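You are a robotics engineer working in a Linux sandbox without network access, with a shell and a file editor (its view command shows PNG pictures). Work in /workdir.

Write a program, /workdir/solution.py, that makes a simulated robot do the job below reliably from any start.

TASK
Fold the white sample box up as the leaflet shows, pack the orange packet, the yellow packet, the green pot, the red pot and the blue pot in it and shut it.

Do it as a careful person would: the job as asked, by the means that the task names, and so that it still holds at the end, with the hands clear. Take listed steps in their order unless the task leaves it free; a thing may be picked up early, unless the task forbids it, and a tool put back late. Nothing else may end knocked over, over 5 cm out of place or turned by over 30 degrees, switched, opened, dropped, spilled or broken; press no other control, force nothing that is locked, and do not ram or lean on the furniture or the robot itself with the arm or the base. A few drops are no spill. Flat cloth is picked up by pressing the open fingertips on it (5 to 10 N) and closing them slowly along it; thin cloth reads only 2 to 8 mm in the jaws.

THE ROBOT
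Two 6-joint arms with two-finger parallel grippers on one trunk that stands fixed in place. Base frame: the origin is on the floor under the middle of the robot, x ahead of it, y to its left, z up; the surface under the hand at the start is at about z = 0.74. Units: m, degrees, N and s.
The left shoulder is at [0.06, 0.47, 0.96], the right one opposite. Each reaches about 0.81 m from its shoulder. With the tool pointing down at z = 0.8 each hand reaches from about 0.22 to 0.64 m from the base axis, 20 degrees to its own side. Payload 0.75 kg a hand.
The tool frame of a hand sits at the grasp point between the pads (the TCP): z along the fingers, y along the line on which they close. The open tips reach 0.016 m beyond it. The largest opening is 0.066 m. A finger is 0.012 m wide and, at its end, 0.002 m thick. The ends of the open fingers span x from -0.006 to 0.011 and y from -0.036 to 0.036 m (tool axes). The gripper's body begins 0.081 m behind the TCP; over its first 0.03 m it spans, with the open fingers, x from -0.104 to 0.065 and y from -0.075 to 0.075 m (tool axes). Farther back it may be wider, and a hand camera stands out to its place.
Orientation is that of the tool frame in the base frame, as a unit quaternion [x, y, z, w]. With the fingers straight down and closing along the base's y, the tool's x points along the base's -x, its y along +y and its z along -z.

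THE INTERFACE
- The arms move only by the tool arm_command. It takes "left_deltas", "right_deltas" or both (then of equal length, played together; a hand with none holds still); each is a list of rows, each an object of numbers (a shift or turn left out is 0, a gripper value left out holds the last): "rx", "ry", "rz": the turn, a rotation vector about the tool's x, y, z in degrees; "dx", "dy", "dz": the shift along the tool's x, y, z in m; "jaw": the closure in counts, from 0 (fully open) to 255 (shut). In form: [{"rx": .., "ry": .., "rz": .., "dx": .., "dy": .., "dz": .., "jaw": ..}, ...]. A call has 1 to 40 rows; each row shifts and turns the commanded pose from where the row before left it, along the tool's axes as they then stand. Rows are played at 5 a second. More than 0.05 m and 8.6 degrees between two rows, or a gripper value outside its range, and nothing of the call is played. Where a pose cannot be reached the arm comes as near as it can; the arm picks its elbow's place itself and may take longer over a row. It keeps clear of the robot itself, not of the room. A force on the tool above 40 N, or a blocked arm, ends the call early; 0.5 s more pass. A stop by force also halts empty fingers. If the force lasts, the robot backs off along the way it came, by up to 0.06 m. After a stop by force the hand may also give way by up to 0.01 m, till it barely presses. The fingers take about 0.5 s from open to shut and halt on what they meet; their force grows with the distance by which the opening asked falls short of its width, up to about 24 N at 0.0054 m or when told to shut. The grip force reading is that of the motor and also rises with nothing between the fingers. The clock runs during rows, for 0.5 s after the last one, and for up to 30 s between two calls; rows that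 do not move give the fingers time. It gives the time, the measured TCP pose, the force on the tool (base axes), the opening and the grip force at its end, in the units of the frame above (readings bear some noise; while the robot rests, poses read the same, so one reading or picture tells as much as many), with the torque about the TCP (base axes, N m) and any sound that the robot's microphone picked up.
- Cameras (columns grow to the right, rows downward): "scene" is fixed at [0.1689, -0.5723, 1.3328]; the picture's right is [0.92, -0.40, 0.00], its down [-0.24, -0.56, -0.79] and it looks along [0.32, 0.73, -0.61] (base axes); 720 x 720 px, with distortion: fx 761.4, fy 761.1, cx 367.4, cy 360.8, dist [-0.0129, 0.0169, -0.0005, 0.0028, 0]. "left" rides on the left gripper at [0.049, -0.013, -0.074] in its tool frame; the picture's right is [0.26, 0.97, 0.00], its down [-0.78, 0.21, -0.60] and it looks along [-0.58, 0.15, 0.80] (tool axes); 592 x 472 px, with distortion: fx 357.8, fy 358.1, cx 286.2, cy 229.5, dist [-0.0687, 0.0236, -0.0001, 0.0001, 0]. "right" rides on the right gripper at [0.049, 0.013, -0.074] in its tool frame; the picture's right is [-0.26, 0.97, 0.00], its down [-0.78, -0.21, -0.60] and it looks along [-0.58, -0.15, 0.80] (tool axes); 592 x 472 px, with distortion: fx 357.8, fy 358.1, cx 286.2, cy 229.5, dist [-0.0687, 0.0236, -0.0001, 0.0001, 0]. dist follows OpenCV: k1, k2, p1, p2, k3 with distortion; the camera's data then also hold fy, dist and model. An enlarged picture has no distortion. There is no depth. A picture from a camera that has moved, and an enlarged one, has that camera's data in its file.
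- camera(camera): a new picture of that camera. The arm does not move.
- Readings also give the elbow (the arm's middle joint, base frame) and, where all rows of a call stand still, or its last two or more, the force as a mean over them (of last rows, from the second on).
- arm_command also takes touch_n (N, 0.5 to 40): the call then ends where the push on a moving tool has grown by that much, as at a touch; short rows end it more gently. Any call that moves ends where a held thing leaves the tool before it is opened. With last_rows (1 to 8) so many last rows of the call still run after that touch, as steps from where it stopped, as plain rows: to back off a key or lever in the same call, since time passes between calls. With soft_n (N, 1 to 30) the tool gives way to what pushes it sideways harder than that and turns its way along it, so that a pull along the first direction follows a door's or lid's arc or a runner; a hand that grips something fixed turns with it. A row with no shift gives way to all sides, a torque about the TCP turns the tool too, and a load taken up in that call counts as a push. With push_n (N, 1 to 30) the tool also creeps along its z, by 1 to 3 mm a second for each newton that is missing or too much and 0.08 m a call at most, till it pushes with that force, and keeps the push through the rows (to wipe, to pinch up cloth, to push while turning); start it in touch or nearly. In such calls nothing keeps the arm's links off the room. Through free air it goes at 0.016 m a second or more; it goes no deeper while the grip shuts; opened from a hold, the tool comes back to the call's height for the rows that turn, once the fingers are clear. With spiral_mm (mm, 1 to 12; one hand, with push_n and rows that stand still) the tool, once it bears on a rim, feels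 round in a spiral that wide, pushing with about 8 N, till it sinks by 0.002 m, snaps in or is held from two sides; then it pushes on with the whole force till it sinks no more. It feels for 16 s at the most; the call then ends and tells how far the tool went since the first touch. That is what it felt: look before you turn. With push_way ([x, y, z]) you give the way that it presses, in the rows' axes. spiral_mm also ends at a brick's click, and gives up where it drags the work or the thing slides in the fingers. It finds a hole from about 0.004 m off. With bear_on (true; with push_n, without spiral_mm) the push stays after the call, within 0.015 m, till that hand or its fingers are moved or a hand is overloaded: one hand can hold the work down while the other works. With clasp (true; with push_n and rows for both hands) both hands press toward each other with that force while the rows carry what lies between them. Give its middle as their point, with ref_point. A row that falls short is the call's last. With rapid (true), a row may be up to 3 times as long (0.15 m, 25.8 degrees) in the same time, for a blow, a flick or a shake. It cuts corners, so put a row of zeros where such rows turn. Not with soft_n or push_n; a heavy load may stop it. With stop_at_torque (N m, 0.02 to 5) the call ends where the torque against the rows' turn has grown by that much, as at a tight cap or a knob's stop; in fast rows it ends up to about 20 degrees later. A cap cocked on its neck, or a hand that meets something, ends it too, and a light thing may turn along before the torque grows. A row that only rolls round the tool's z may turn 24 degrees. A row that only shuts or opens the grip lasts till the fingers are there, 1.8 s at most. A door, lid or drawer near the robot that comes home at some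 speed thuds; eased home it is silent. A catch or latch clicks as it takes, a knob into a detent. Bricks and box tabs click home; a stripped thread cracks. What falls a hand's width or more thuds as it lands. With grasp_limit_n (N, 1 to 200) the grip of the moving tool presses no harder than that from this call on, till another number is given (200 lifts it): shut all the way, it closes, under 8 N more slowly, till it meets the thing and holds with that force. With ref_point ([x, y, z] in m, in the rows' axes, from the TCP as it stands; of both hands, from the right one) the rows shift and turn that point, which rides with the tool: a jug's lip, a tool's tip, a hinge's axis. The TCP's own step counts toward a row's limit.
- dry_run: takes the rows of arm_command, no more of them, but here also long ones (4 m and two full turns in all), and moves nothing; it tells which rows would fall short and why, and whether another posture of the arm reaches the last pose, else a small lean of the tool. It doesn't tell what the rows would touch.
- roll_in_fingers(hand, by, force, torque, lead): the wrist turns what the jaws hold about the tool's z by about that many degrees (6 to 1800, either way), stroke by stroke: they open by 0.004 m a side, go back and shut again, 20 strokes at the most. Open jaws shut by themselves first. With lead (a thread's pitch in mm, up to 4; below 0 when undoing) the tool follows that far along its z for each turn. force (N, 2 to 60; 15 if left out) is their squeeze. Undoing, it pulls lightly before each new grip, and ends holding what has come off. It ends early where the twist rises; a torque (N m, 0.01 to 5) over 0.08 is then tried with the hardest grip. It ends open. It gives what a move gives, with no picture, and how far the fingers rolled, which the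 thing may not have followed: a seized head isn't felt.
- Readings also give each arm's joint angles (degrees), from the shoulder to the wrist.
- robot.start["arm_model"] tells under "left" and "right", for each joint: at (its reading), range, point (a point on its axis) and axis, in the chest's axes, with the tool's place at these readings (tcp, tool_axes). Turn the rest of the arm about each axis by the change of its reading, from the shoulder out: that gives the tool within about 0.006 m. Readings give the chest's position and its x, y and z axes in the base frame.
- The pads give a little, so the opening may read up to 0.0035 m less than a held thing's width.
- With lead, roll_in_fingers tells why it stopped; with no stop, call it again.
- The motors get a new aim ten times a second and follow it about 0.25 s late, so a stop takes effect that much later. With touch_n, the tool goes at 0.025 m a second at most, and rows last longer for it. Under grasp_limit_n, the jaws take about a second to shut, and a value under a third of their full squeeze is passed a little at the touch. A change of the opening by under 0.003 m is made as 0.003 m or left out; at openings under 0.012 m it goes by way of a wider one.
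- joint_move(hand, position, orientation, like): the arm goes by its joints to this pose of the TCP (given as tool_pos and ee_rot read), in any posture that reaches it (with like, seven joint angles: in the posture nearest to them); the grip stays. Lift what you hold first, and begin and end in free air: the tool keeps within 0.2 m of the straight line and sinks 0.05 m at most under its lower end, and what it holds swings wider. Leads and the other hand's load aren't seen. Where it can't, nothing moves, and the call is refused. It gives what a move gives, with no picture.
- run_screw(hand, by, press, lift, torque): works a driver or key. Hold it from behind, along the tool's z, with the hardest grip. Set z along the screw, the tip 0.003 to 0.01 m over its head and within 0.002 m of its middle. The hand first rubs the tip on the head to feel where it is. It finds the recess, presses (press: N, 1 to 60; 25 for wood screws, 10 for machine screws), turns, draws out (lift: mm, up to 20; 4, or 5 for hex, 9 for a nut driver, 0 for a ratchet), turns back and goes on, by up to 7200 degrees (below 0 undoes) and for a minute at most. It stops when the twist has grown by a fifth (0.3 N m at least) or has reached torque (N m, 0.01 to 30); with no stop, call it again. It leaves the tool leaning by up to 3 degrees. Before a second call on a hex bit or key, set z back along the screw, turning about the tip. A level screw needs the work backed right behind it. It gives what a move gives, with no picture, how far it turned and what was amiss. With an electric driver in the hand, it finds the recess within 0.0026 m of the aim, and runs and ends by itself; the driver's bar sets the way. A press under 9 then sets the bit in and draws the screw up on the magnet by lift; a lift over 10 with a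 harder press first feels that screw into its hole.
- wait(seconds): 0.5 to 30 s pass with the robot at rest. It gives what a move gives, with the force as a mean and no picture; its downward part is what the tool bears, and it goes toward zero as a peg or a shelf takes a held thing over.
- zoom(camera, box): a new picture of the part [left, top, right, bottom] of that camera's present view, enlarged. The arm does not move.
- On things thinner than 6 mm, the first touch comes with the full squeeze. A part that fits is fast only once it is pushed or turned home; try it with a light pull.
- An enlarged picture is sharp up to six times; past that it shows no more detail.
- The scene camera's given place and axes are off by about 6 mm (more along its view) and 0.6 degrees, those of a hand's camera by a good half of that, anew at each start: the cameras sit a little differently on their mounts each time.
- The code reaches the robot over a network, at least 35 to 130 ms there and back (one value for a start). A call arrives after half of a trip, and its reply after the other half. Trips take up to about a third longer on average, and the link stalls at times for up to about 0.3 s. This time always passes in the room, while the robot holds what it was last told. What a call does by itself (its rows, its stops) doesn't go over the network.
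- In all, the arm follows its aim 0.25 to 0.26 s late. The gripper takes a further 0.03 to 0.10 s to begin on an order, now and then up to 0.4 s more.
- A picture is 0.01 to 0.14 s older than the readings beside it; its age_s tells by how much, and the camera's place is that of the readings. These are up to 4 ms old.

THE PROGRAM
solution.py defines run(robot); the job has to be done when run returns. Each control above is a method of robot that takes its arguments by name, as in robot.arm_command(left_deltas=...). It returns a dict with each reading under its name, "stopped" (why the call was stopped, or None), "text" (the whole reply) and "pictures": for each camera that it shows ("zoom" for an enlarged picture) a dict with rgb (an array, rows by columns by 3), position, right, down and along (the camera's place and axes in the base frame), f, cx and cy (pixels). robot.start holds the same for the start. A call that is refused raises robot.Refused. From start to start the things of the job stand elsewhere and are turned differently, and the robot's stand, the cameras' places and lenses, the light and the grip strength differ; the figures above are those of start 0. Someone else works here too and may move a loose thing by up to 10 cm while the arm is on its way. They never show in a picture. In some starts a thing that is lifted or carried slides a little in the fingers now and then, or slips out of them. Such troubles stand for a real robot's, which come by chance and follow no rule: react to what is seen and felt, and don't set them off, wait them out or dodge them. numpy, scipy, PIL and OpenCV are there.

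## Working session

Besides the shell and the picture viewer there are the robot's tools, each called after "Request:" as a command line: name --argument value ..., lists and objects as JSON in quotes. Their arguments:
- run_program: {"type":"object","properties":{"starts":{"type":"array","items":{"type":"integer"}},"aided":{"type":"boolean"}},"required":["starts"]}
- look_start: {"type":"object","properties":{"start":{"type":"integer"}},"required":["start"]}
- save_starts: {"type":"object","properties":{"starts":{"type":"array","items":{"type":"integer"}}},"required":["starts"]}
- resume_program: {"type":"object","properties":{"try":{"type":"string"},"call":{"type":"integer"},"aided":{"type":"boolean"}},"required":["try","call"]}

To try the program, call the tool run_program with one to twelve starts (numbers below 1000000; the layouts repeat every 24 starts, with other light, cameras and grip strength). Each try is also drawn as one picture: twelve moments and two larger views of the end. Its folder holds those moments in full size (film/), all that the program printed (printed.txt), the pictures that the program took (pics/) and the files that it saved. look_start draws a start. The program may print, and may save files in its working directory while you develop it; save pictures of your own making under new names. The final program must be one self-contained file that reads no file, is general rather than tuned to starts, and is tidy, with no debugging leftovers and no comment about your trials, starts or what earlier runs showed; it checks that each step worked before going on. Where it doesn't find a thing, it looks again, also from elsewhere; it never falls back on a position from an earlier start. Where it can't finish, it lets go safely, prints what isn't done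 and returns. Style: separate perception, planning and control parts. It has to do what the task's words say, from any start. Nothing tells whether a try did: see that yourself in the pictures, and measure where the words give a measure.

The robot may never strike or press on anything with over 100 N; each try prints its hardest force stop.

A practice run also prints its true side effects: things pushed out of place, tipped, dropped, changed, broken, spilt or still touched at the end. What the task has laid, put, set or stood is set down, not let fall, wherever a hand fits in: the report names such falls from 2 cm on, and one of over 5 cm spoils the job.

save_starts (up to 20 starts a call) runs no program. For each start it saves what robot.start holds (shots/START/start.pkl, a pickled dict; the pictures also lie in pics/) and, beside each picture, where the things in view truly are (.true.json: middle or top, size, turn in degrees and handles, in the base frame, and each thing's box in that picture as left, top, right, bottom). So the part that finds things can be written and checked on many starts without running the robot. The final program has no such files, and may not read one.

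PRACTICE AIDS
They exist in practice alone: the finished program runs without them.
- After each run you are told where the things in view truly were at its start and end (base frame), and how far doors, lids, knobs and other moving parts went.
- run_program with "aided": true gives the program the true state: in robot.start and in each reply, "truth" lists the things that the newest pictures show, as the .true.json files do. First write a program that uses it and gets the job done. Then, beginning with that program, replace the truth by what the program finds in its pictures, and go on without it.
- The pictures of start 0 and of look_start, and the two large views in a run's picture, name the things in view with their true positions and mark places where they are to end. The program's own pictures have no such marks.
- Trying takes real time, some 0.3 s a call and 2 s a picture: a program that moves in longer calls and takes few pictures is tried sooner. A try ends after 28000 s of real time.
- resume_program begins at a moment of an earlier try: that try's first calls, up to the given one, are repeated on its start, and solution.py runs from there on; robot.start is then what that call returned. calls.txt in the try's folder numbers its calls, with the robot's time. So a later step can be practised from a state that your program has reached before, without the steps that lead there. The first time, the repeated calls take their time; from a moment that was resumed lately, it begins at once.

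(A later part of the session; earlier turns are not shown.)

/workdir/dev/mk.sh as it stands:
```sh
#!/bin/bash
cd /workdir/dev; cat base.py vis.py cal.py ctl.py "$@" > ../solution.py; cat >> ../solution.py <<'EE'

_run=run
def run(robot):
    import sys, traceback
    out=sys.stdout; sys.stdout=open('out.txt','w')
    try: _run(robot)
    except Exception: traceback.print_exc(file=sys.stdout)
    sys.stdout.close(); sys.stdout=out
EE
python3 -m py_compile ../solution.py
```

```bash
cd /workdir/p; ls -la; wc -l *.py; cat mk.sh; cat 10_geom.py 20_box.py 25_items.py
```

```text
total 128
drwxr-xr-x  2 agent agent  4096 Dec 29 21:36 .
drwxr-xr-x 11 agent agent  4096 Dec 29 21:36 ..
-rw-r--r--  1 agent agent  4441 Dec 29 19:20 10_geom.py
-rw-r--r--  1 agent agent  6145 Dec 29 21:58 20_box.py
-rw-r--r--  1 agent agent  1370 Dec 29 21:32 25_items.py
-rw-r--r--  1 agent agent 13513 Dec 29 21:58 30_see.py
-rw-r--r--  1 agent agent  3784 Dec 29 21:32 35_see2.py
-rw-r--r--  1 agent agent 16583 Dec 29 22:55 40_plan.py
-rw-r--r--  1 agent agent 12132 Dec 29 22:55 50_ctl.py
-rw-r--r--  1 agent agent 14666 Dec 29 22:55 60_skills.py
-rw-r--r--  1 agent agent 18167 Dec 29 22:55 70_job.py
-rw-r--r--  1 agent agent  5699 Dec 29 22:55 90_dev.py
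-rwxr-xr-x  1 agent agent   591 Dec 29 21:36 mk.sh
  147 10_geom.py
  119 20_box.py
   30 25_items.py
  236 30_see.py
   82 35_see2.py
  313 40_plan.py
  262 50_ctl.py
  294 60_skills.py
  358 70_job.py
   65 90_dev.py
 1906 total
#!/bin/bash
# mk.sh [stop-step|-] [run step]
cd /workdir/p; cat [1-8]*.py 90_dev.py > ../solution.py
[ -n "$1" ] && [ "$1" != - ] && echo "DEV['stop']='$1'" >> ../solution.py
[ -n "$2" ] && echo "DEV['resume']=('$2','$3')" >> ../solution.py && grep "DONE $3" ../runs/$2*/out.txt
cat >> ../solution.py <<'EE'

_run=run
def run(robot):
    import sys, traceback
    out=sys.stdout; sys.stdout=open('out.txt','w',buffering=1)
    try: _run(robot)
    except Exception: traceback.print_exc(file=sys.stdout,limit=-4)
    sys.stdout.close(); sys.stdout=out
EE
python3 -m py_compile ../solution.py
import itertools
import re

import cv2
import numpy as np
from scipy.optimize import least_squares
from scipy.spatial.transform import Rotation

# =====================================================================================
# Geometry: lengths in mm, angles in degrees, poses as 4 x 4 matrices in the base frame
# =====================================================================================

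HANDS = ("left", "right")
X, Y, Z = np.eye(3)
TABLE = 740.0


def unit(v):
    v = np.asarray(v, float)
    return v / np.linalg.norm(v)


def sin(deg):
    return np.sin(np.radians(deg))


def cos(deg):
    return np.cos(np.radians(deg))


def bearing(v):
    return np.degrees(np.arctan2(v[1], v[0]))


def wrap(deg):
    return (deg + 180) % 360 - 180


def spin(vector):
    """Rotation matrix of a rotation vector."""
    return cv2.Rodrigues(np.radians(np.asarray(vector, float)))[0]


def spin_of(R):
    """Rotation vector of a rotation matrix."""
    return Rotation.from_matrix(R).as_rotvec(degrees=True)


def turn(axis, deg):
    return spin(unit(axis) * deg)


def pose(p=(0, 0, 0), R=None):
    T = np.eye(4)
    T[:3, 3] = p
    if R is not None:
        T[:3, :3] = R
    return T


def inv(T):
    return pose(-T[:3, :3].T @ T[:3, 3], T[:3, :3].T)


def apply(T, points):
    return np.asarray(points, float) @ T[:3, :3].T + T[:3, 3]


def about(point, axis, deg):
    R = turn(axis, deg)
    return pose(np.asarray(point) - R @ np.asarray(point), R)


def twist(six):
    return pose(six[:3], spin(six[3:6]))


def twist_of(T):
    return np.r_[T[:3, 3], spin_of(T[:3, :3])]


def blend(A, B, share):
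    rotation = spin(share * spin_of(A[:3, :3].T @ B[:3, :3]))
    return pose(A[:3, 3] * (1 - share) + B[:3, 3] * share, A[:3, :3] @ rotation)


def on_table(place):
    """Pose of a place (x, y, yaw) on the table top."""
    return pose([place[0], place[1], TABLE], turn(Z, place[2]))


def pointing_down(yaw=0.0, lean=0.0, toward=0.0):
    """Tool axes: fingers down and closing along y, turned by yaw, tips leaning to a bearing."""
    return turn([sin(toward), -cos(toward), 0], lean) @ turn(Z, yaw) @ np.diag([-1.0, 1.0, -1.0])


# ------------------------------------------------------------------------------ the arms

SHOULDER = {"left": np.array([60.0, 470.0, 960.0]), "right": np.array([60.0, -470.0, 960.0])}
UPPER_ARM = np.array([60.0, 0.0, 300.0])
FOREARM, WRIST_TO_TOOL = 300.0, 200.0
JOINT_RANGE = np.array([[-170, 170], [-100, 69], [4, 176], [-170, 170], [-100, 122], [-170, 170]], float)
LINK_TO_TOOL = np.array([[0, 0, 1.0], [0, 1, 0], [-1, 0, 0]])
OPEN = 66.0


def forward(hand, q):
    R = turn(Z, q[0]) @ turn(Y, q[1])
    p = SHOULDER[hand] + R @ UPPER_ARM
    R = R @ turn(Y, q[2] - 90)
    p = p + R[:, 0] * FOREARM
    R = R @ turn(X, q[3]) @ turn(Y, q[4]) @ turn(X, q[5])
    return pose(p + R[:, 0] * WRIST_TO_TOOL, R @ LINK_TO_TOOL)


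def wrist_offset(hand, T):
    return T[:3, 3] - WRIST_TO_TOOL * T[:3, 2] - SHOULDER[hand]


def inverse(hand, T):
    """Joint angles with the elbow up; the arm is stretched out for a pose beyond its reach."""
    w = wrist_offset(hand, T)
    upper, span = np.linalg.norm(UPPER_ARM), np.linalg.norm(w)
    at_shoulder = np.degrees(np.arccos(np.clip((upper**2 + span**2 - FOREARM**2) / (2 * upper * span), -1, 1)))
    at_wrist = np.degrees(np.arccos(np.clip((FOREARM**2 + span**2 - upper**2) / (2 * FOREARM * span), -1, 1)))
    rise = bearing([np.hypot(w[0], w[1]), w[2]])
    shoulder, pitch = bearing(UPPER_ARM[::2]) - rise - at_shoulder, at_wrist - rise
    M = (turn(Z, bearing(w)) @ turn(Y, pitch)).T @ T[:3, :3] @ LINK_TO_TOOL.T
    wrist = [bearing([-M[2, 0], M[1, 0]]), np.degrees(np.arccos(np.clip(M[0, 0], -1, 1))), bearing([M[0, 2], M[0, 1]])]
    return np.array([bearing(w), shoulder, pitch + 90 - shoulder, *wrist])


def jacobian(hand, q):
    """Tool shift (mm) for each radian of the six joints."""
    origin = forward(hand, q)[:3, 3]
    return np.column_stack([forward(hand, q + 1e-3 * e)[:3, 3] - origin for e in np.eye(6)]) / np.radians(1e-3)


def fingertip(side=0, width=0.0):
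    """Tool coordinates of the inner edge of a fingertip (side +1 or -1), or of the point between both."""
    return np.array([4.0, side * width / 2, 16.0])


def tool_at(point, R, offset=fingertip()):
    """The tool pose with axes R that has its point offset at the given point."""
    return pose(np.asarray(point, float) - R @ offset, R)

# ------------------------------------------------------------------------------- the box
# Box axes: u across (to the far side), v toward the front wall, origin under the floor's middle.

CARD = 3.0


class Panel:
    """A convex panel of the flat blank, hinged on its parent at a point; outward leads to its free edge."""

    def __init__(self, parent, hinge, outward, depth, outline):
        self.parent, self.depth = parent, depth
        self.outward = np.array([*outward, 0.0])
        self.hinge = np.array([*hinge, CARD / 2])
        self.corners = np.array([(u, v, 0.0) for u, v in outline])
        self.sides = np.roll(self.corners, -1, 0) - self.corners
        self.normals = np.array([unit(np.cross(side, Z)) for side in self.sides])

    def distance(self, points):
        """About how far points lie outside the outline; below 0 inside."""
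        return (points @ self.normals.T - (self.corners * self.normals).sum(1)).max(-1)

    def rim(self, step=4.0):
        """Points round the outline, each with its outward normal."""
        return np.array([(corner + share * side, normal)
                         for corner, side, normal in zip(self.corners, self.sides, self.normals)
                         for length in [np.linalg.norm(side)] if length > 6
                         for share in np.linspace(2, length - 2, int(length / step)) / length])


def make_panels():
    """The blank, with every outline counter-clockwise."""

    def mirrored(outline):
        return [(-u, v) for u, v in reversed(outline)]

    panels = {name: Panel(parent, (0, v), (0, np.sign(v)), depth, half + mirrored(half)) for name, parent, v, depth, half in (
        ("floor", None, 0, 0, [(101.5, -81.5), (101.5, 81.5)]),
        ("front wall", "floor", 81.5, 48.1, [(103, 81.5), (102.8, 129.6)]),
        ("wall top", "front wall", 129.6, 53.8, [(99.3, 129.6), (99.1, 136.4)]),
        ("inner wall", "wall top", 136.4, 47, [(99.1, 136.4), (96.3, 183.4)]),
        ("back wall", "floor", -81.5, 48, [(101.9, -129.5), (101.9, -81.5)]),
        ("lid", "back wall", -129.5, 153, [(97.8, -282.5), (97.8, -129.5)]),
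        ("flap", "lid", -282.5, 40.1, [(80.9, -322.6), (92.9, -282.5)]),
    )}
    wing = [(97.2, -276.9), (137.4, -260.8), (137.4, -180.1), (129.2, -163.7), (121.1, -151.4), (113.1, -142.7),
            (105.2, -137.6), (97.2, -135.8)]
    for name, m in (("far", 1), ("near", -1)):
        for part, parent, hinge, outward, depth, outline in (
            ("side", "floor", (101.5, 0), (1, 0), 48.5, [(101.5, -80), (150, -80), (150, 80), (101.5, 80)]),
            ("front ear", name + " side", (126.5, 78.2), (0, 1), 60.8, [(105, 78.2), (148.1, 78.2), (148.2, 118.6), (138, 139), (105, 139)]),
            ("back ear", name + " side", (126.5, -78.2), (0, -1), 55.8, [(105, -134), (138, -134), (148.2, -113.6), (148.1, -78.2), (105, -78.2)]),
            ("wing", "lid", (97.2, -220), (1, 0), 40.2, wing),
            ("tab", "inner wall", (56, 183.4), (0, 1), 3, [(38.5, 183.4), (74, 183.4), (72, 186.4), (40.5, 186.4)]),
        ):
            panels[f"{name} {part}"] = Panel(parent, (m * hinge[0], hinge[1]), (m * outward[0], outward[1]), depth,
                                             outline if m > 0 else mirrored(outline))
    return panels


PANELS = make_panels()
CREASES = [name for name in PANELS if name != "floor" and not name.endswith("tab")]
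FRONT, BACK = CHAINS = ("front wall", "wall top", "inner wall"), ("back wall", "lid")


def lineage(name):
    """A panel and those by which it hangs on the floor."""
    return [name] + lineage(PANELS[name].parent) if name else []


class Box:
    """Where the box stands (x, y, yaw) and how far each crease is folded; the angles of vague creases aren't relied on."""

    def __init__(self, place, angles=None, vague=()):
        self.place, self.vague = np.array(place, float), set(vague)
        self.angles = dict.fromkeys(CREASES, 0.0) | (angles or {})
        self.frames = {"floor": on_table(self.place)}

    def changed(self, angles=None, place=None):
        return Box(self.place if place is None else place, self.angles | (angles or {}), self.vague - set(angles or ()))

    def frame(self, name="floor"):
        """Takes flat-blank coordinates on that panel to the base frame."""
        if name not in self.frames:
            panel = PANELS[name]
            axis = [panel.outward[1], -panel.outward[0], 0]
            self.frames[name] = self.frame(panel.parent) @ about(panel.hinge, axis, self.angles.get(name, 0.0))
        return self.frames[name]

    def crease(self, name):
        """Frame on the underside of a panel's crease, fixed to its parent: x outward, y along, z up."""
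        panel = PANELS[name]
        axes = np.column_stack([panel.outward, np.cross(Z, panel.outward), Z])
        return self.frame(panel.parent) @ pose(panel.hinge * [1, 1, 0], axes)

    def surface(self, point):
        """The height at which a thing rests there: on the table, the floor or the lid."""
        for name in ("floor", "back wall", "lid"):
            frame = self.frame(name)
            if frame[2, 2] > 0.9 and PANELS[name].distance(apply(inv(frame), point)) < 0:
                return apply(frame, [*apply(inv(frame), point)[:2], CARD])[2]
        return TABLE

    def distance(self, points, names=PANELS):
        """About how far points are from these panels."""
        local = {name: apply(inv(self.frame(name)), points) for name in names}
        return np.min([np.hypot(np.maximum(PANELS[name].distance(p), 0), p[:, 2] - CARD / 2) for name, p in local.items()], axis=0) - CARD / 2

    def depths(self, eye, points):
        """For each panel, where the rays from the eye meet it (1 is at the points; inf if they miss)."""
        depths = []
        for name, panel in PANELS.items():
            back = inv(self.frame(name))
            start = apply(back, eye)
            way = apply(back, points) - start
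            depth = (CARD / 2 - start[2]) / (way[:, 2] + 1e-9)
            depths.append(np.where((depth > 0) & (panel.distance(start + depth[:, None] * way) < 0.3), depth, np.inf))
        return np.array(depths)


# ----------------------------------------------------------------------------- the goods

HUES = {"orange packet": (14, 39), "yellow packet": (41, 66), "green pot": (115, 175), "red pot": (-20, 13), "blue pot": (207, 240)}
ITEM_HEIGHT, POT_WIDTH, POT_LID, PACKET = 21.0, 48.0, 8.0, np.array([55.0, 36.0])


class Item:
    """A pot or a packet, with the middle of its base at a point."""

    def __init__(self, name, point, yaw=0.0):
        self.name, self.point, self.yaw = name, np.array(point, float), yaw
        self.round = name.endswith("pot")
        self.frame = pose(self.point, turn(Z, yaw))

    def outline(self):
        if self.round:
            flat = POT_WIDTH / 2 * np.array([(cos(a), sin(a)) for a in range(0, 360, 10)])
        else:
            flat = PACKET / 2 * [(1, 1), (-1, 1), (-1, -1), (1, -1)]
        return apply(self.frame, np.c_[flat, np.zeros(len(flat))])

    def coloured_corners(self):
        return np.concatenate([self.outline() + z * Z for z in (ITEM_HEIGHT - POT_LID if self.round else 0, ITEM_HEIGHT)])

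    def distance(self, points):
        """About how far points are from it."""
        local = apply(inv(self.frame), points)
        aside = np.linalg.norm(local[:, :2], axis=1) - POT_WIDTH / 2 if self.round else (np.abs(local[:, :2]) - PACKET / 2).max(1)
        return np.maximum(aside, local[:, 2] - ITEM_HEIGHT)
```

```bash
cd /workdir/p; cat 40_plan.py
```

```text
# =====================================================================================
# Planning
# =====================================================================================

PARK = {"left": pose([330, 400, 1030], pointing_down(-10)), "right": pose([330, -380, 1030], pointing_down(10))}
OWN_SIDE = {"left": 1, "right": -1}
OTHER = {"left": "right", "right": "left"}
WORK_X = 380.0  # here both arms reach every crease
NEAR_SIDE_ROOM = np.array([14.0, 0, 0])  # so much farther out, a hand on the flat near side stays clear of the robot


def strain(hand, T):
    """How far a pose lies beyond what the arm takes with ease; 0 or less is good."""
    q = inverse(hand, T)
    return max(np.linalg.norm(wrist_offset(hand, T)) - 580, 3 * np.max(JOINT_RANGE[:, 0] + 4 - q), 3 * np.max(q - JOINT_RANGE[:, 1] + 4))


def within_reach(hand, T):
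    """The pose, drawn toward the shoulder as far as need be."""
    wrist = wrist_offset(hand, T)
    level = np.linalg.norm(wrist[:2])
    return pose(-max(0, level - np.sqrt(585**2 - wrist[2]**2)) * unit(wrist * [1, 1, 0])) @ T


def raised(T, height):
    return pose(height * Z) @ T


def hand_balls(width):
    """Balls (x, y, z, radius) that fill the fingers and the gripper's body."""
    balls = [(x, y, -93, 13) for x in (-14, 14) for y in range(-62, 63, 31)] + [(52, 0, -82, 18), (-80, 0, -105, 28)]
    for back in np.arange(0, 90, 6.0):
        radius, half = min(1 + 0.21 * back, 10), min(6 + 0.42 * back, 25)
        balls += [(2 + k * (half - radius), side * (width / 2 + radius), 16 - back, radius) for k in (-1, 0, 1) for side in (-1, 1)]
    return np.array(balls)


def clearance(T, width, items, box=None, shifts=np.zeros((1, 3))):
    """The room between the hand and the items and box walls, for each shift of the pose."""
    balls = hand_balls(width)
    points = (apply(T, balls[:, :3]) + shifts[:, None]).reshape(-1, 3)
    distances = [item.distance(points) for item in items] + [np.full(len(points), 50.0)]
    if box is not None:
        distances.append(box.distance(points, [name for name in CREASES if box.angles[name] > 10]))
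    return (np.min(distances, axis=0).reshape(len(shifts), -1) - balls[:, 3]).min(1)


# -------------------------------------------------------------------------------- looking

def viewpoint(hand, eye, target):
    """The tool pose that puts the hand's camera at the eye, with the target in plain sight before the fingers."""
    way = np.subtract(target, eye)
    lean = np.clip(np.degrees(np.arccos(-unit(way)[2])) - 20, -10, 40)
    R = pointing_down(bearing(way) - 14 * OWN_SIDE[hand], lean, bearing(way))
    return within_reach(hand, tool_at(eye, R, np.array([49, -13 * OWN_SIDE[hand], -74])))


def survey_poses(hand, box):
    """Poses of many wrist postures from which a hand sees its half of the flat blank."""
    side, target = OWN_SIDE[hand], apply(box.frame(), [0, -70 + 100 * OWN_SIDE[hand], 0])
    ahead = bearing(target - SHOULDER[hand])
    for yaw, lean, toward, height in ((0, 0, 0, 210), (-70, 10, 0, 160), (-30, 30, 70, 120), (40, 30, -70, 140),
                                      (80, 10, 0, 120), (0, 35, 0, 180), (10, -15, 0, 100)):
        R = pointing_down(ahead + side * yaw, lean, ahead + side * toward)
        sight = R @ [-0.58, 0, 0.8]
        point = target - sight * height / max(-sight[2], 0.6)
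        yield within_reach(hand, pose([np.clip(point[0], 280, 450), point[1], TABLE + height], R))


def crease_watch(hand, name):
    """Where the camera should be, and what it should aim at, to see a crease's panel from inside (box axes)."""
    panel = PANELS[name]
    middle = panel.hinge + 20 * Z
    if panel.outward[0]:
        return middle - 105 * panel.outward + 90 * OWN_SIDE[hand] * Y, middle - 105 * panel.outward
    return middle - 90 * panel.outward - 90 * X, middle - 50 * panel.outward


# -------------------------------------------------------------------------------- folding

FULL_ROLL = 46  # rolled any farther, the gripper's body would come down on the card


class Straddle:
    """Tool poses with the fingers on both sides of a crease, in that crease's axes."""

    def __init__(self, hand, crease, along=0.0, lean=0.0):
        self.hand, self.crease, self.along, self.lean = hand, crease, along, lean
        self.outer = 1 if crease[0, 0] * OWN_SIDE[hand] + 0.5 * crease[1, 0] > 0 else -1

    def at(self, finger, out, up, roll, width):
        """finger: +1 places the outer fingertip, -1 the inner one, 0 the point between them."""
        axes = turn(Y, -roll) @ turn(X, self.lean) @ pointing_down(-90 * self.outer)
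        corner = 5 * abs(sin(self.lean)) * np.array([-sin(roll), 0, cos(roll)])
        return self.crease @ tool_at(np.array([out, self.along, up]) + corner, axes, fingertip(finger * self.outer, width))

    def holding(self, radius, angle):
        """With the panel between the fingers, folded to that angle."""
        return self.at(0, radius * cos(angle), CARD / 2 + radius * sin(angle), angle - 90, 0)

    def spanning(self, inner, outer):
        """The pose and the opening that put both fingertips at these points (out, up)."""
        span = np.subtract(outer, inner)
        return self.at(-1, *inner, bearing(span), np.hypot(*span)), np.hypot(*span)


def plan_fold(box, name, hands, items):
    """The easiest way to stand over a crease, with room for the outer finger beside the items; and its cost."""

    def cost(straddle):
        way = [straddle.at(-1, PANELS[name].depth - 62, 3, roll, OPEN) for roll in (-5, 20, 34, FULL_ROLL)]
        if max(strain(straddle.hand, way[k]) for k in (0, -1)) > 40:
            return np.inf
        straight = 14 - min(inverse(straddle.hand, T)[4] for T in way)
        return (max(0, 15 + max(strain(straddle.hand, T) for T in way)) + 3 * max(0, straight) + 0.5 * abs(straddle.lean)
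                + 0.1 * abs(straddle.along) + 3 * max(0, 4 - clearance(way[0], OPEN, items)[0]))

    reach = 24 if name.endswith("wing") else 57
    straddles = [Straddle(hand, box.crease(name), along, lean) for hand in hands
                 for along in np.linspace(-reach, reach, 7) for lean in range(-24, 25, 4)]
    return min(((straddle, cost(straddle)) for straddle in straddles), key=lambda option: option[1])


def plan_press(depth, inner, start, end):
    """Rolls and openings with which the outer finger takes a panel from one angle to another, never sliding down it."""
    stages, upright = [], 90 + FULL_ROLL
    for angle in [*np.arange(start, min(end, upright) - 6, 14), end]:
        normal = np.array([sin(angle), -cos(angle)])
        edge = depth * np.array([cos(angle), sin(angle)]) + CARD / 2 * normal - [inner, CARD / 2]
        rolling = bearing(edge) - np.degrees(np.arcsin(min(depth * sin(start) / np.linalg.norm(edge), 1)))
        roll = np.clip(max(rolling + 3, FULL_ROLL * (angle - start) / (122 - start)), 0, FULL_ROLL)
        closing = np.array([cos(roll), sin(roll)])
        stages.append((roll, edge @ closing if angle < upright else (CARD / 2 - normal @ [inner, 2.5]) / (normal @ closing)))
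    return stages


def plan_pull(box, items):
    """How far to pull the flat blank toward the robot, so that the far side is easy to fold up."""
    room = apply(box.frame(), RIM_POINTS)[:, 0].min() - 100
    pulls = [0] + [pull for pull in (30, 45, 60) if pull < room]
    return min(pulls, key=lambda pull: plan_fold(Box(box.place - [pull, 0, 0]), "far side", HANDS, items)[1] + 0.15 * pull)


def plan_haul(box, place):
    """The easiest hold on the raised far side by which to slide the box to a place: at its start and its end."""

    def cost(ends):
        worst = max(strain(end.hand, end.holding(22, box.angles["far side"])) for end in ends)
        return max(0, 15 + worst) + 0.2 * abs(ends[0].lean) + 0.1 * abs(ends[0].along)

    creases = box.crease("far side"), box.changed(place=place).crease("far side")
    return min(([Straddle(hand, crease, along, lean) for crease in creases] for hand in HANDS
                for along in np.linspace(-50, 50, 7) for lean in range(-24, 25, 4)), key=cost)


def work_place(box):
    """A place square before the robot, with the lid no farther to the right than it lies now."""
    return np.array([WORK_X, np.clip(apply(box.frame(), RIM_POINTS)[:, 1].min() - RIM_POINTS[:, 1].min(), 15, 90), 0])


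def ear_pose(hand, box, name, angle, follow, lean, height, width, behind):
    """The pose with one fingertip behind an ear that stands at an angle, and the jaws turned to follow it."""
    hinge, F = PANELS[name].hinge, box.frame()
    radial, inward = (lambda a: np.sign(hinge) * [-sin(a), cos(a), 0]), (lambda a: np.sign(hinge) * [-cos(a), -sin(a), 0])
    R = pointing_down(bearing(-radial(follow)), lean, -90 * OWN_SIDE[hand])
    point = [np.sign(hinge[0]) * 103, hinge[1], height + 2.4 * sin(angle)] + (PANELS[name].depth - 9.5) * radial(angle)
    return F @ tool_at(point - behind * inward(angle), R, fingertip(-np.sign(R[:, 1] @ inward(follow)), width))


def ear_strain(hand, box, name, lean):
    return max(strain(hand, ear_pose(hand, box, name, angle, min(angle, 134), lean, 16, 18, behind))
               for angle, behind in ((0, 25), (60, 0), (100, 0), (152 if "back" in name else 122, 0)))


def ear_place(hand, box, name, place):
    """The work place, or one so much nearer and turned that the hand reaches the ear."""
    places = [place + k * np.array([-12, 3, -5]) for k in range(4 if name.startswith("far") else 1)]
    return next((p for p in places if ear_strain(hand, box.changed(place=p), name, 14) < -5), places[-1])


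def on_inner_wall(angles, distance, outside=0.0):
    """A point (out, up from the front crease) on the inner wall, for these angles of the front's three creases."""
    ways = [np.array([cos(a), sin(a)]) for a in [*np.cumsum(angles), sum(angles) - 90]]
    return np.array([0, CARD / 2]) + np.array([48.1, 6.8, distance, outside]) @ ways


def from_front(box, v, z, lean, edge):
    """The left hand leaning in over the front wall, with an edge of its fingertips at (v, z)."""
    return box.frame() @ tool_at([0, v, z], pointing_down(-90, lean, -90), np.array([edge, 0, 16]))


def from_behind(box, point, lean):
    """The right hand leaning in from behind the lid, with the upper edge of its fingertips at a point."""
    return tool_at(point, box.frame()[:3, :3] @ pointing_down(90, lean, 90), np.array([-1, 0, 16]))


def on_lid(box, back, lid, distance, lean=55, outside=0.0):
    """The right hand's fingertips on the lid's outer face, at that distance from its hinge."""
    frame = box.changed({"back wall": back, "lid": lid}).frame("lid")
    return from_behind(box, apply(frame, [0, PANELS["lid"].hinge[1] - distance, -outside]), lean)


# -------------------------------------------------------------------------------- packing

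PACKED_AREA = np.array([[-88.0, -63.0], [88.0, 60.0]])  # clear of the wings and the flap that come down beside it
SLOTS = [(56, 33), (-56, 33), (56, -36), (-56, -36), (0, -2)]
STAGING = {"left": (20, 145), "right": (10, -195)}
NUDGES = np.array([(u, v, 0.0) for u in range(-8, 9, 4) for v in range(-8, 9, 4)])


def packed(box, item, margin=0.0):
    outline = apply(inv(box.frame()), item.outline())[:, :2]
    return np.all((outline >= PACKED_AREA[0] + margin) & (outline <= PACKED_AREA[1] - margin))


def hold_pose(point, heading, lean):
    return tool_at(point + 16 * Z, pointing_down(heading, lean, heading), np.array([2.5, 0, 7]))


def look_pose(hand, hold):
    """A pose above a hold, from which the hand's camera sees the whole item."""
    back = hold @ pose([18, 0, -85])
    return within_reach(hand, raised(back, max(0, hold[2, 3] + 75 - back[2, 3])))


class Carry:
    """How one hand takes an item and where it sets it down. The offset is its heading less the item's yaw."""

    def __init__(self, hand, item, offset, lean):
        self.hand, self.item, self.offset, self.lean = hand, item, offset, lean
        self.skew = 0 if item.round else abs((offset + 45) % 90 - 45)
        self.width = POT_WIDTH if item.round else PACKET[1 - round(offset / 90) % 2]
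        self.goal, self.cost = None, np.inf

    def pose_at(self, item):
        return hold_pose(item.point, item.yaw + self.offset, self.lean)

    def trouble(self, item, width, box, others, shifts=np.zeros((1, 3))):
        """The cost of standing over the item: strain, and lack of room, also toward whatever stands behind it."""
        T = self.pose_at(item)
        stretch = 3 * max(0, strain(self.hand, T)) + 0.02 * abs(inverse(self.hand, T)[5])
        if stretch > 40:
            return np.full(len(shifts), np.inf)
        balls = hand_balls(width)
        ahead = (apply(T, balls[:, :3]) - item.point) @ [0.86, 0, -0.52] + balls[:, 3]
        behind = 36 - ahead.max() if item.point[0] > WORK_X + 140 else np.inf
        return stretch + 4 * np.maximum(0, 4 - np.minimum(clearance(T, width, others, box, shifts), behind))


def grasps(item, box, others, leans, skews):
    """For each hand, lean and width of grip, the best way to take the item, with its cost."""
    offsets = range(0, 360, 15) if item.round else [k + skew for k in range(0, 360, 90) for skew in skews]
    best = {}
    for hand, lean, offset in itertools.product(HANDS, leans, offsets):
        carry = Carry(hand, item, offset, lean)
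        cost = carry.trouble(item, OPEN, box, others)[0] + 0.2 * lean + 0.8 * carry.skew + 5 * (carry.width > 50)
        if cost < best.get((hand, lean, carry.width), (60, None))[0]:
            best[hand, lean, carry.width] = cost, carry
    return best.values()


def plan_packing(item, box, others):
    """The best way to carry the item straight into a free slot; None if there is no good one."""
    carries, shifts = [], NUDGES @ box.frame()[:3, :3].T
    for cost, carry in grasps(item, box, others, range(0, 25, 6), [0]):
        for slot, yaw in itertools.product(SLOTS, range(0, 360, 30 if item.round else 90)):
            goal = Item(item.name, apply(box.frame(), [*slot, CARD]), box.place[2] + yaw - carry.offset)
            if any(np.linalg.norm(other.point - goal.point) < 35 for other in others):
                continue
            costs = carry.trouble(goal, carry.width + 6, box, others, shifts) + 0.1 * np.linalg.norm(NUDGES, axis=1)
            costs += cost - 0.15 * slot[1] * OWN_SIDE[carry.hand] - 0.03 * slot[0]
            for k in np.argsort(costs):
                moved = Item(item.name, goal.point + shifts[k], goal.yaw)
                if costs[k] >= min(carry.cost, 35):
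                    break
                if packed(box, moved, 2) and all(other.distance(moved.outline()).min() > 4 for other in others):
                    carry.goal, carry.cost = moved, costs[k]
        carries += [carry] * (carry.goal is not None)
    return min(carries, key=lambda carry: carry.cost, default=None)


def plan_shifting(item, box, others, point_for):
    """The best way to set the item down, turned anyhow, at the point given for the hand that takes it."""
    carries = []
    for cost, carry in grasps(item, box, others, range(0, 49, 6), range(-24, 25, 12)):
        for turned in range(-90, 91, 15):
            goal = Item(item.name, point_for(carry.hand), item.yaw + turned)
            total = cost + carry.trouble(goal, carry.width + 10, box, others)[0] + 0.03 * abs(turned)
            if total < carry.cost:
                carry.goal, carry.cost = goal, total
        carries += [carry] * (carry.goal is not None)
    return min(carries, key=lambda carry: carry.cost, default=None)


def staging_point(box, hand):
    point = apply(box.frame(), [*STAGING[hand], 0])
    return np.array([*point[:2], box.surface(point)])


def overlap(item, place):
    """How far the item stands within the room that the blank, with its far side up, takes at this place."""
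    outline = apply(inv(on_table(place)), item.outline())
    return max((-16 if "far side" in lineage(name) else 3) - panel.distance(outline).min() for name, panel in PANELS.items())


def spot_aside(item, place, others):
    """The nearest point, away from the robot, where the item is out of the way and apart from the others."""
    spots = [Item(item.name, item.point + [x, y, 0], item.yaw) for x in range(0, 160, 4) for y in range(-60, 61, 15)]
    spots = [spot for spot in spots if overlap(spot, place) < -4]
    crowding = [max([0] + [72 - np.linalg.norm(spot.point - other.point) for other in others]) for spot in spots]
    return spots[np.argmin([np.abs(spot.point - item.point) @ [1, 1.5, 0] + 5 * crowd for spot, crowd in zip(spots, crowding)])].point
```

```bash
cd /workdir/p; cat 50_ctl.py
```

```text
# =====================================================================================
# Control
# =====================================================================================

JOINT_FRICTION = np.array([0.08, 0.62, 0.42, 0.12, 0.15, 0.10])  # lag of each joint, degrees
JOINT_SAG = np.array([0.0, -0.45, -0.2, 0.1, 0.1, -0.1])
JOINT_STIFFNESS = np.array([62, 250, 180, 45, 70, 15]) * 1000.0  # N mm / rad
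ROW_TIME, ROWS_PER_CALL, FULL_GRIP = 0.2, 40, 200


class Setback(Exception):
    """A step did not go as planned."""


class To:
    """A waypoint of one hand: pose, finger opening and push (a number pushes down); what is left out stays."""

    def __init__(self, pose=None, width=None, push=None, rows=1):
        self.pose, self.width, self.rows = pose, width, rows
        self.push = -push * Z if np.isscalar(push) else push


def pause(seconds):
    return To(rows=max(1, round(seconds / ROW_TIME)))


class Servo:
    """One arm's errors of reading and of following, and the rows that make up for them."""

    def __init__(self, hand, reply):
        self.hand = hand
        self.errors = np.zeros(15)  # joint offsets, camera mount twist, base shift
        self.trim, self.nudge, self.drag = JOINT_SAG.copy(), np.zeros(6), np.zeros(6)
        self.push, self.mount = np.zeros(3), np.eye(4)
        self.read(reply)
        self.width = self.opening
        self.goal, self.goal_joints = self.pose, self.joints
        self.sent = self.target = self.reading

    def read(self, reply):
        rotation = Rotation.from_quat(reply[self.hand + "_ee_rot"]).as_matrix()
        self.reading = pose(1000 * np.array(reply[self.hand + "_tool_pos"]), rotation)
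        self.joints = inverse(self.hand, self.reading)
        self.opening = 1000 * reply[self.hand + "_grip_width"]
        self.grip = reply[self.hand + "_grasp_force"]
        self.force = np.array(reply[self.hand + "_contact_force"])

    @property
    def pose(self):
        return true_pose(self.hand, self.joints, self.errors)

    def order(self, goal):
        """The pose to command, so that the tool truly comes to the goal and pushes as asked."""
        q = inverse(self.hand, pose(-self.errors[12:]) @ goal) - self.errors[:6]
        step = wrap(q - self.goal_joints)
        self.nudge *= np.exp(-np.abs(step[:3]).max() / 3)
        self.drag = np.clip(self.drag + step / 0.12, -1, 1)
        self.goal, self.goal_joints = goal, q
        bend = np.degrees(self.push @ jacobian(self.hand, q) / JOINT_STIFFNESS) if self.push.any() else np.zeros(6)
        self.drag = np.where(np.abs(bend) > 1.5 * JOINT_FRICTION, np.sign(bend), self.drag)
        return forward(self.hand, q + self.trim + self.nudge + JOINT_FRICTION * self.drag + bend)

    def aim(self, goal, width, push, moved):
        """The order and the jaw value of the next row."""
        if moved:
            self.push = push
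            self.target = self.order(goal)
        if width is None:
            return self.target, {}
        self.width = width
        return self.target, {"jaw": int(round(np.clip(255 * (1 - width / OPEN), 0, 255)))}

    def row(self, target, jaw):
        step = twist_of(inv(self.sent) @ target)
        if np.abs(step).max() < 1e-3:
            return jaw or {"dx": 0.0}
        step *= min(1.0, 49 / (np.linalg.norm(step[:3]) + 1e-9), 8.5 / (np.linalg.norm(step[3:]) + 1e-9))
        self.sent = self.sent @ twist(step)
        return dict(zip(("dx", "dy", "dz", "rx", "ry", "rz"), map(float, step / [1000, 1000, 1000, 1, 1, 1]))) | jaw

    def correct(self):
        """Takes the remaining position error into the next orders."""
        error = np.zeros(6)
        reach = jacobian(self.hand, self.goal_joints)[:, :3]
        error[:3] = np.degrees(np.linalg.solve(reach.T @ reach + 400 * np.eye(3), reach.T @ self.miss()))
        error = np.clip(error, -1.5, 1.5)
        self.trim += 0.4 * error
        self.nudge = 0.4 * error + 0.6 * self.nudge
        self.drag = np.clip(self.drag + error / 0.25, -1, 1)

    def bearing_down(self, reading):
        """The push with which a hand that stands on something comes to this upward force reading."""
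        return self.push - np.clip(reading - self.force[2], -12, 10) * Z

    def miss(self):
        return self.goal[:3, 3] - self.pose[:3, 3]

    def restart(self):
        """After a call that ended early, the robot goes on from where the tool stands."""
        self.push, self.goal_joints = np.zeros(3), self.joints
        self.sent = self.target = self.order(self.pose)


class Arm(Servo):
    """The moves of one arm, while the other holds still."""

    def __init__(self, hand, body):
        super().__init__(hand, body.reply)
        self.body = body

    def move(self, *way, **options):
        self.body.move(**{self.hand: way}, **options)

    def travel(self, goal, width=OPEN):
        """Goes straight through free air, turning the wrist the way round that its joints allow."""
        start = self.goal
        q0, q1 = inverse(self.hand, start), inverse(self.hand, goal)
        count = int(np.ceil(max(np.abs(q1 - q0).max() / 45, 1)))
        way = [within_reach(self.hand, pose(blend(start, goal, share)[:3, 3], forward(self.hand, q0 + share * (q1 - q0))[:3, :3]))
               for share in np.arange(1, count) / count]
        self.move(*way, To(goal, width), speed=220, swing=42, grip=None if width is None else FULL_GRIP, carrying=width is None)

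    def come_down(self, goal, width, height=80):
        """Travels to above a pose in free air, comes down to it and settles there."""
        self.travel(within_reach(self.hand, raised(goal, height)), width)
        self.move(goal, To())
        self.settle()

    def leave(self, *way, **options):
        """Follows a way out into free air, and there gives its order anew as an absolute pose."""
        self.move(*way, **options)
        self.body.call("joint_move", hand=self.hand, position=(self.target[:3, 3] / 1000).tolist(),
                       orientation=Rotation.from_matrix(self.target[:3, :3]).as_quat().tolist())
        self.sent = self.target

    def lift_off(self, height=90):
        self.leave(To(push=0, rows=2), within_reach(self.hand, raised(self.goal, height)))

    def settle(self, tolerance=1.5, tries=4, **options):
        """Works a hand that hangs free onto its goal against sag and friction."""
        for _ in range(tries):
            if np.linalg.norm(self.miss()) < tolerance:
                break
            self.correct()
            self.move(self.goal, To(), **options)

    def insist(self, limit, directions=np.eye(3), tolerance=1.0, tries=2):
        """Pushes harder, up to a limit, till a hand that meets resistance is at its goal in these directions."""
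        for _ in range(tries):
            miss = directions @ self.miss()
            if np.linalg.norm(miss) < tolerance:
                break
            J = directions @ jacobian(self.hand, self.goal_joints)
            push = self.push + np.linalg.solve(J / JOINT_STIFFNESS @ J.T, miss) @ directions
            self.move(To(push=push * min(1.0, limit / np.linalg.norm(push)), rows=2), To())

    def bear_down(self, reading):
        """Changes the downward push of a hand that stands on something till the force reads as asked."""
        if abs(self.force[2] - reading) > 2:
            self.move(To(push=self.bearing_down(reading)), To())

    def pin(self, goal, width, reading=27):
        """Holds the box down with the fingertips, till lift_off."""
        self.come_down(raised(goal, 12), width, 105)
        self.move(raised(goal, 2), To(goal, push=10, rows=3), To(), speed=30)
        self.bear_down(reading)

    def view(self):
        shot = self.body.call("camera", camera=self.hand)["pictures"][self.hand]
        self.mount = inv(self.reading) @ camera_pose(shot)
        return View(shot, true_camera(self.hand, self.joints, self.mount, self.errors))

    def view_from(self, goal):
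        self.travel(goal)
        return self.view()


class Body:
    """Plays waypoints on both arms."""

    def __init__(self, robot):
        self.robot, self.reply = robot, robot.start
        self.arms = {hand: Arm(hand, self) for hand in HANDS}
        self.clicks = 0
        self.calls = 0  #dev

    def __getitem__(self, hand):
        return self.arms[hand]

    def call(self, name, **arguments):
        self.calls += 1  #dev
        try:
            self.reply = getattr(self.robot, name)(**arguments)
        except self.robot.Refused as refusal:
            self.give_up(str(refusal))
        self.clicks += self.reply["text"].count("click")
        debug_reply(self, name)  #dev
        for arm in self.arms.values():
            if arm.hand + "_tool_pos" in self.reply:
                arm.read(self.reply)
        return self.reply

    def give_up(self, reason):
        for arm in self.arms.values():
            arm.restart()
        raise Setback(reason)

    def move(self, speed=150.0, swing=35.0, grip=None, carrying=False, **ways):
        """Each hand follows its list of waypoints; the n-th ones of both are reached together."""
        ways = {hand: [w if isinstance(w, To) else To(w) for w in way] for hand, way in ways.items()}
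        rows = {hand: [] for hand in ways}
        for points in itertools.zip_longest(*ways.values(), fillvalue=To()):
            count = max(self.rows_for(self[hand], to, speed, swing) for hand, to in zip(ways, points))
            for hand, to in zip(ways, points):
                rows[hand] += self.rows_to(self[hand], to, count)
        if any(jaw for r in rows.values() for _, jaw in r):  # the arm follows a row later than the fingers do
            rows = {hand: list(zip([t for t, _ in r] + [r[-1][0]], [{}] + [jaw for _, jaw in r])) for hand, r in rows.items()}
        self.play(rows, carrying, {} if grip is None else {"grasp_limit_n": grip})

    def play(self, rows, carrying, options):
        """Sends the rows. When the robot drops its orders at a lost hold, they are taken up again."""
        while any(rows.values()):
            before = {hand: self[hand].force for hand in HANDS}
            part = {hand + "_deltas": [self[hand].row(*row) for row in r[:ROWS_PER_CALL]] for hand, r in rows.items()}
            reply = self.call("arm_command", **part, **options)
            stop = reply["stopped"] or ""
            lost = "left the tool" in stop and not carrying
            short = any(float(m) > 0.008 or float(deg) > 3 for m, deg in re.findall(r"short by ([\d.]+) m and ([\d.]+)", reply["text"]))
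            if (stop and not lost) or short:
                self.give_up(stop or "a pose was out of reach")
            played = int(re.search(r"\d+", stop).group()) if lost else ROWS_PER_CALL
            slack = any(np.linalg.norm(self[hand].force - before[hand]) > 12 for hand in HANDS if hand not in rows)
            rows = {hand: r[played:] for hand, r in rows.items()}
            if lost or slack:
                count = max(2, *map(len, rows.values()))
                for hand, arm in self.arms.items():
                    arm.sent = arm.reading
                    rows[hand] = (rows.get(hand, []) + [(arm.target, {})] * count)[:count]

    @staticmethod
    def rows_for(arm, to, speed, swing):
        if to.pose is None:
            return to.rows
        step = twist_of(inv(arm.goal) @ to.pose)
        seconds = max(np.linalg.norm(step[:3]) / speed, np.linalg.norm(step[3:]) / swing)
        return max(to.rows, int(np.ceil(seconds / ROW_TIME - 1e-6)))

    @staticmethod
    def rows_to(arm, to, count):
        start, width, push = arm.goal, arm.width, arm.push
        moved = to.pose is not None or to.push is not None
        rows = []
        for share in np.arange(1, count + 1) / count:
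            rows.append(arm.aim(start if to.pose is None else blend(start, to.pose, share),
                                None if to.width is None else width + share * (to.width - width),
                                push if to.push is None else push + share * (to.push - push), moved))
        return rows

    def wait(self, seconds):
        self.call("wait", seconds=seconds)
```

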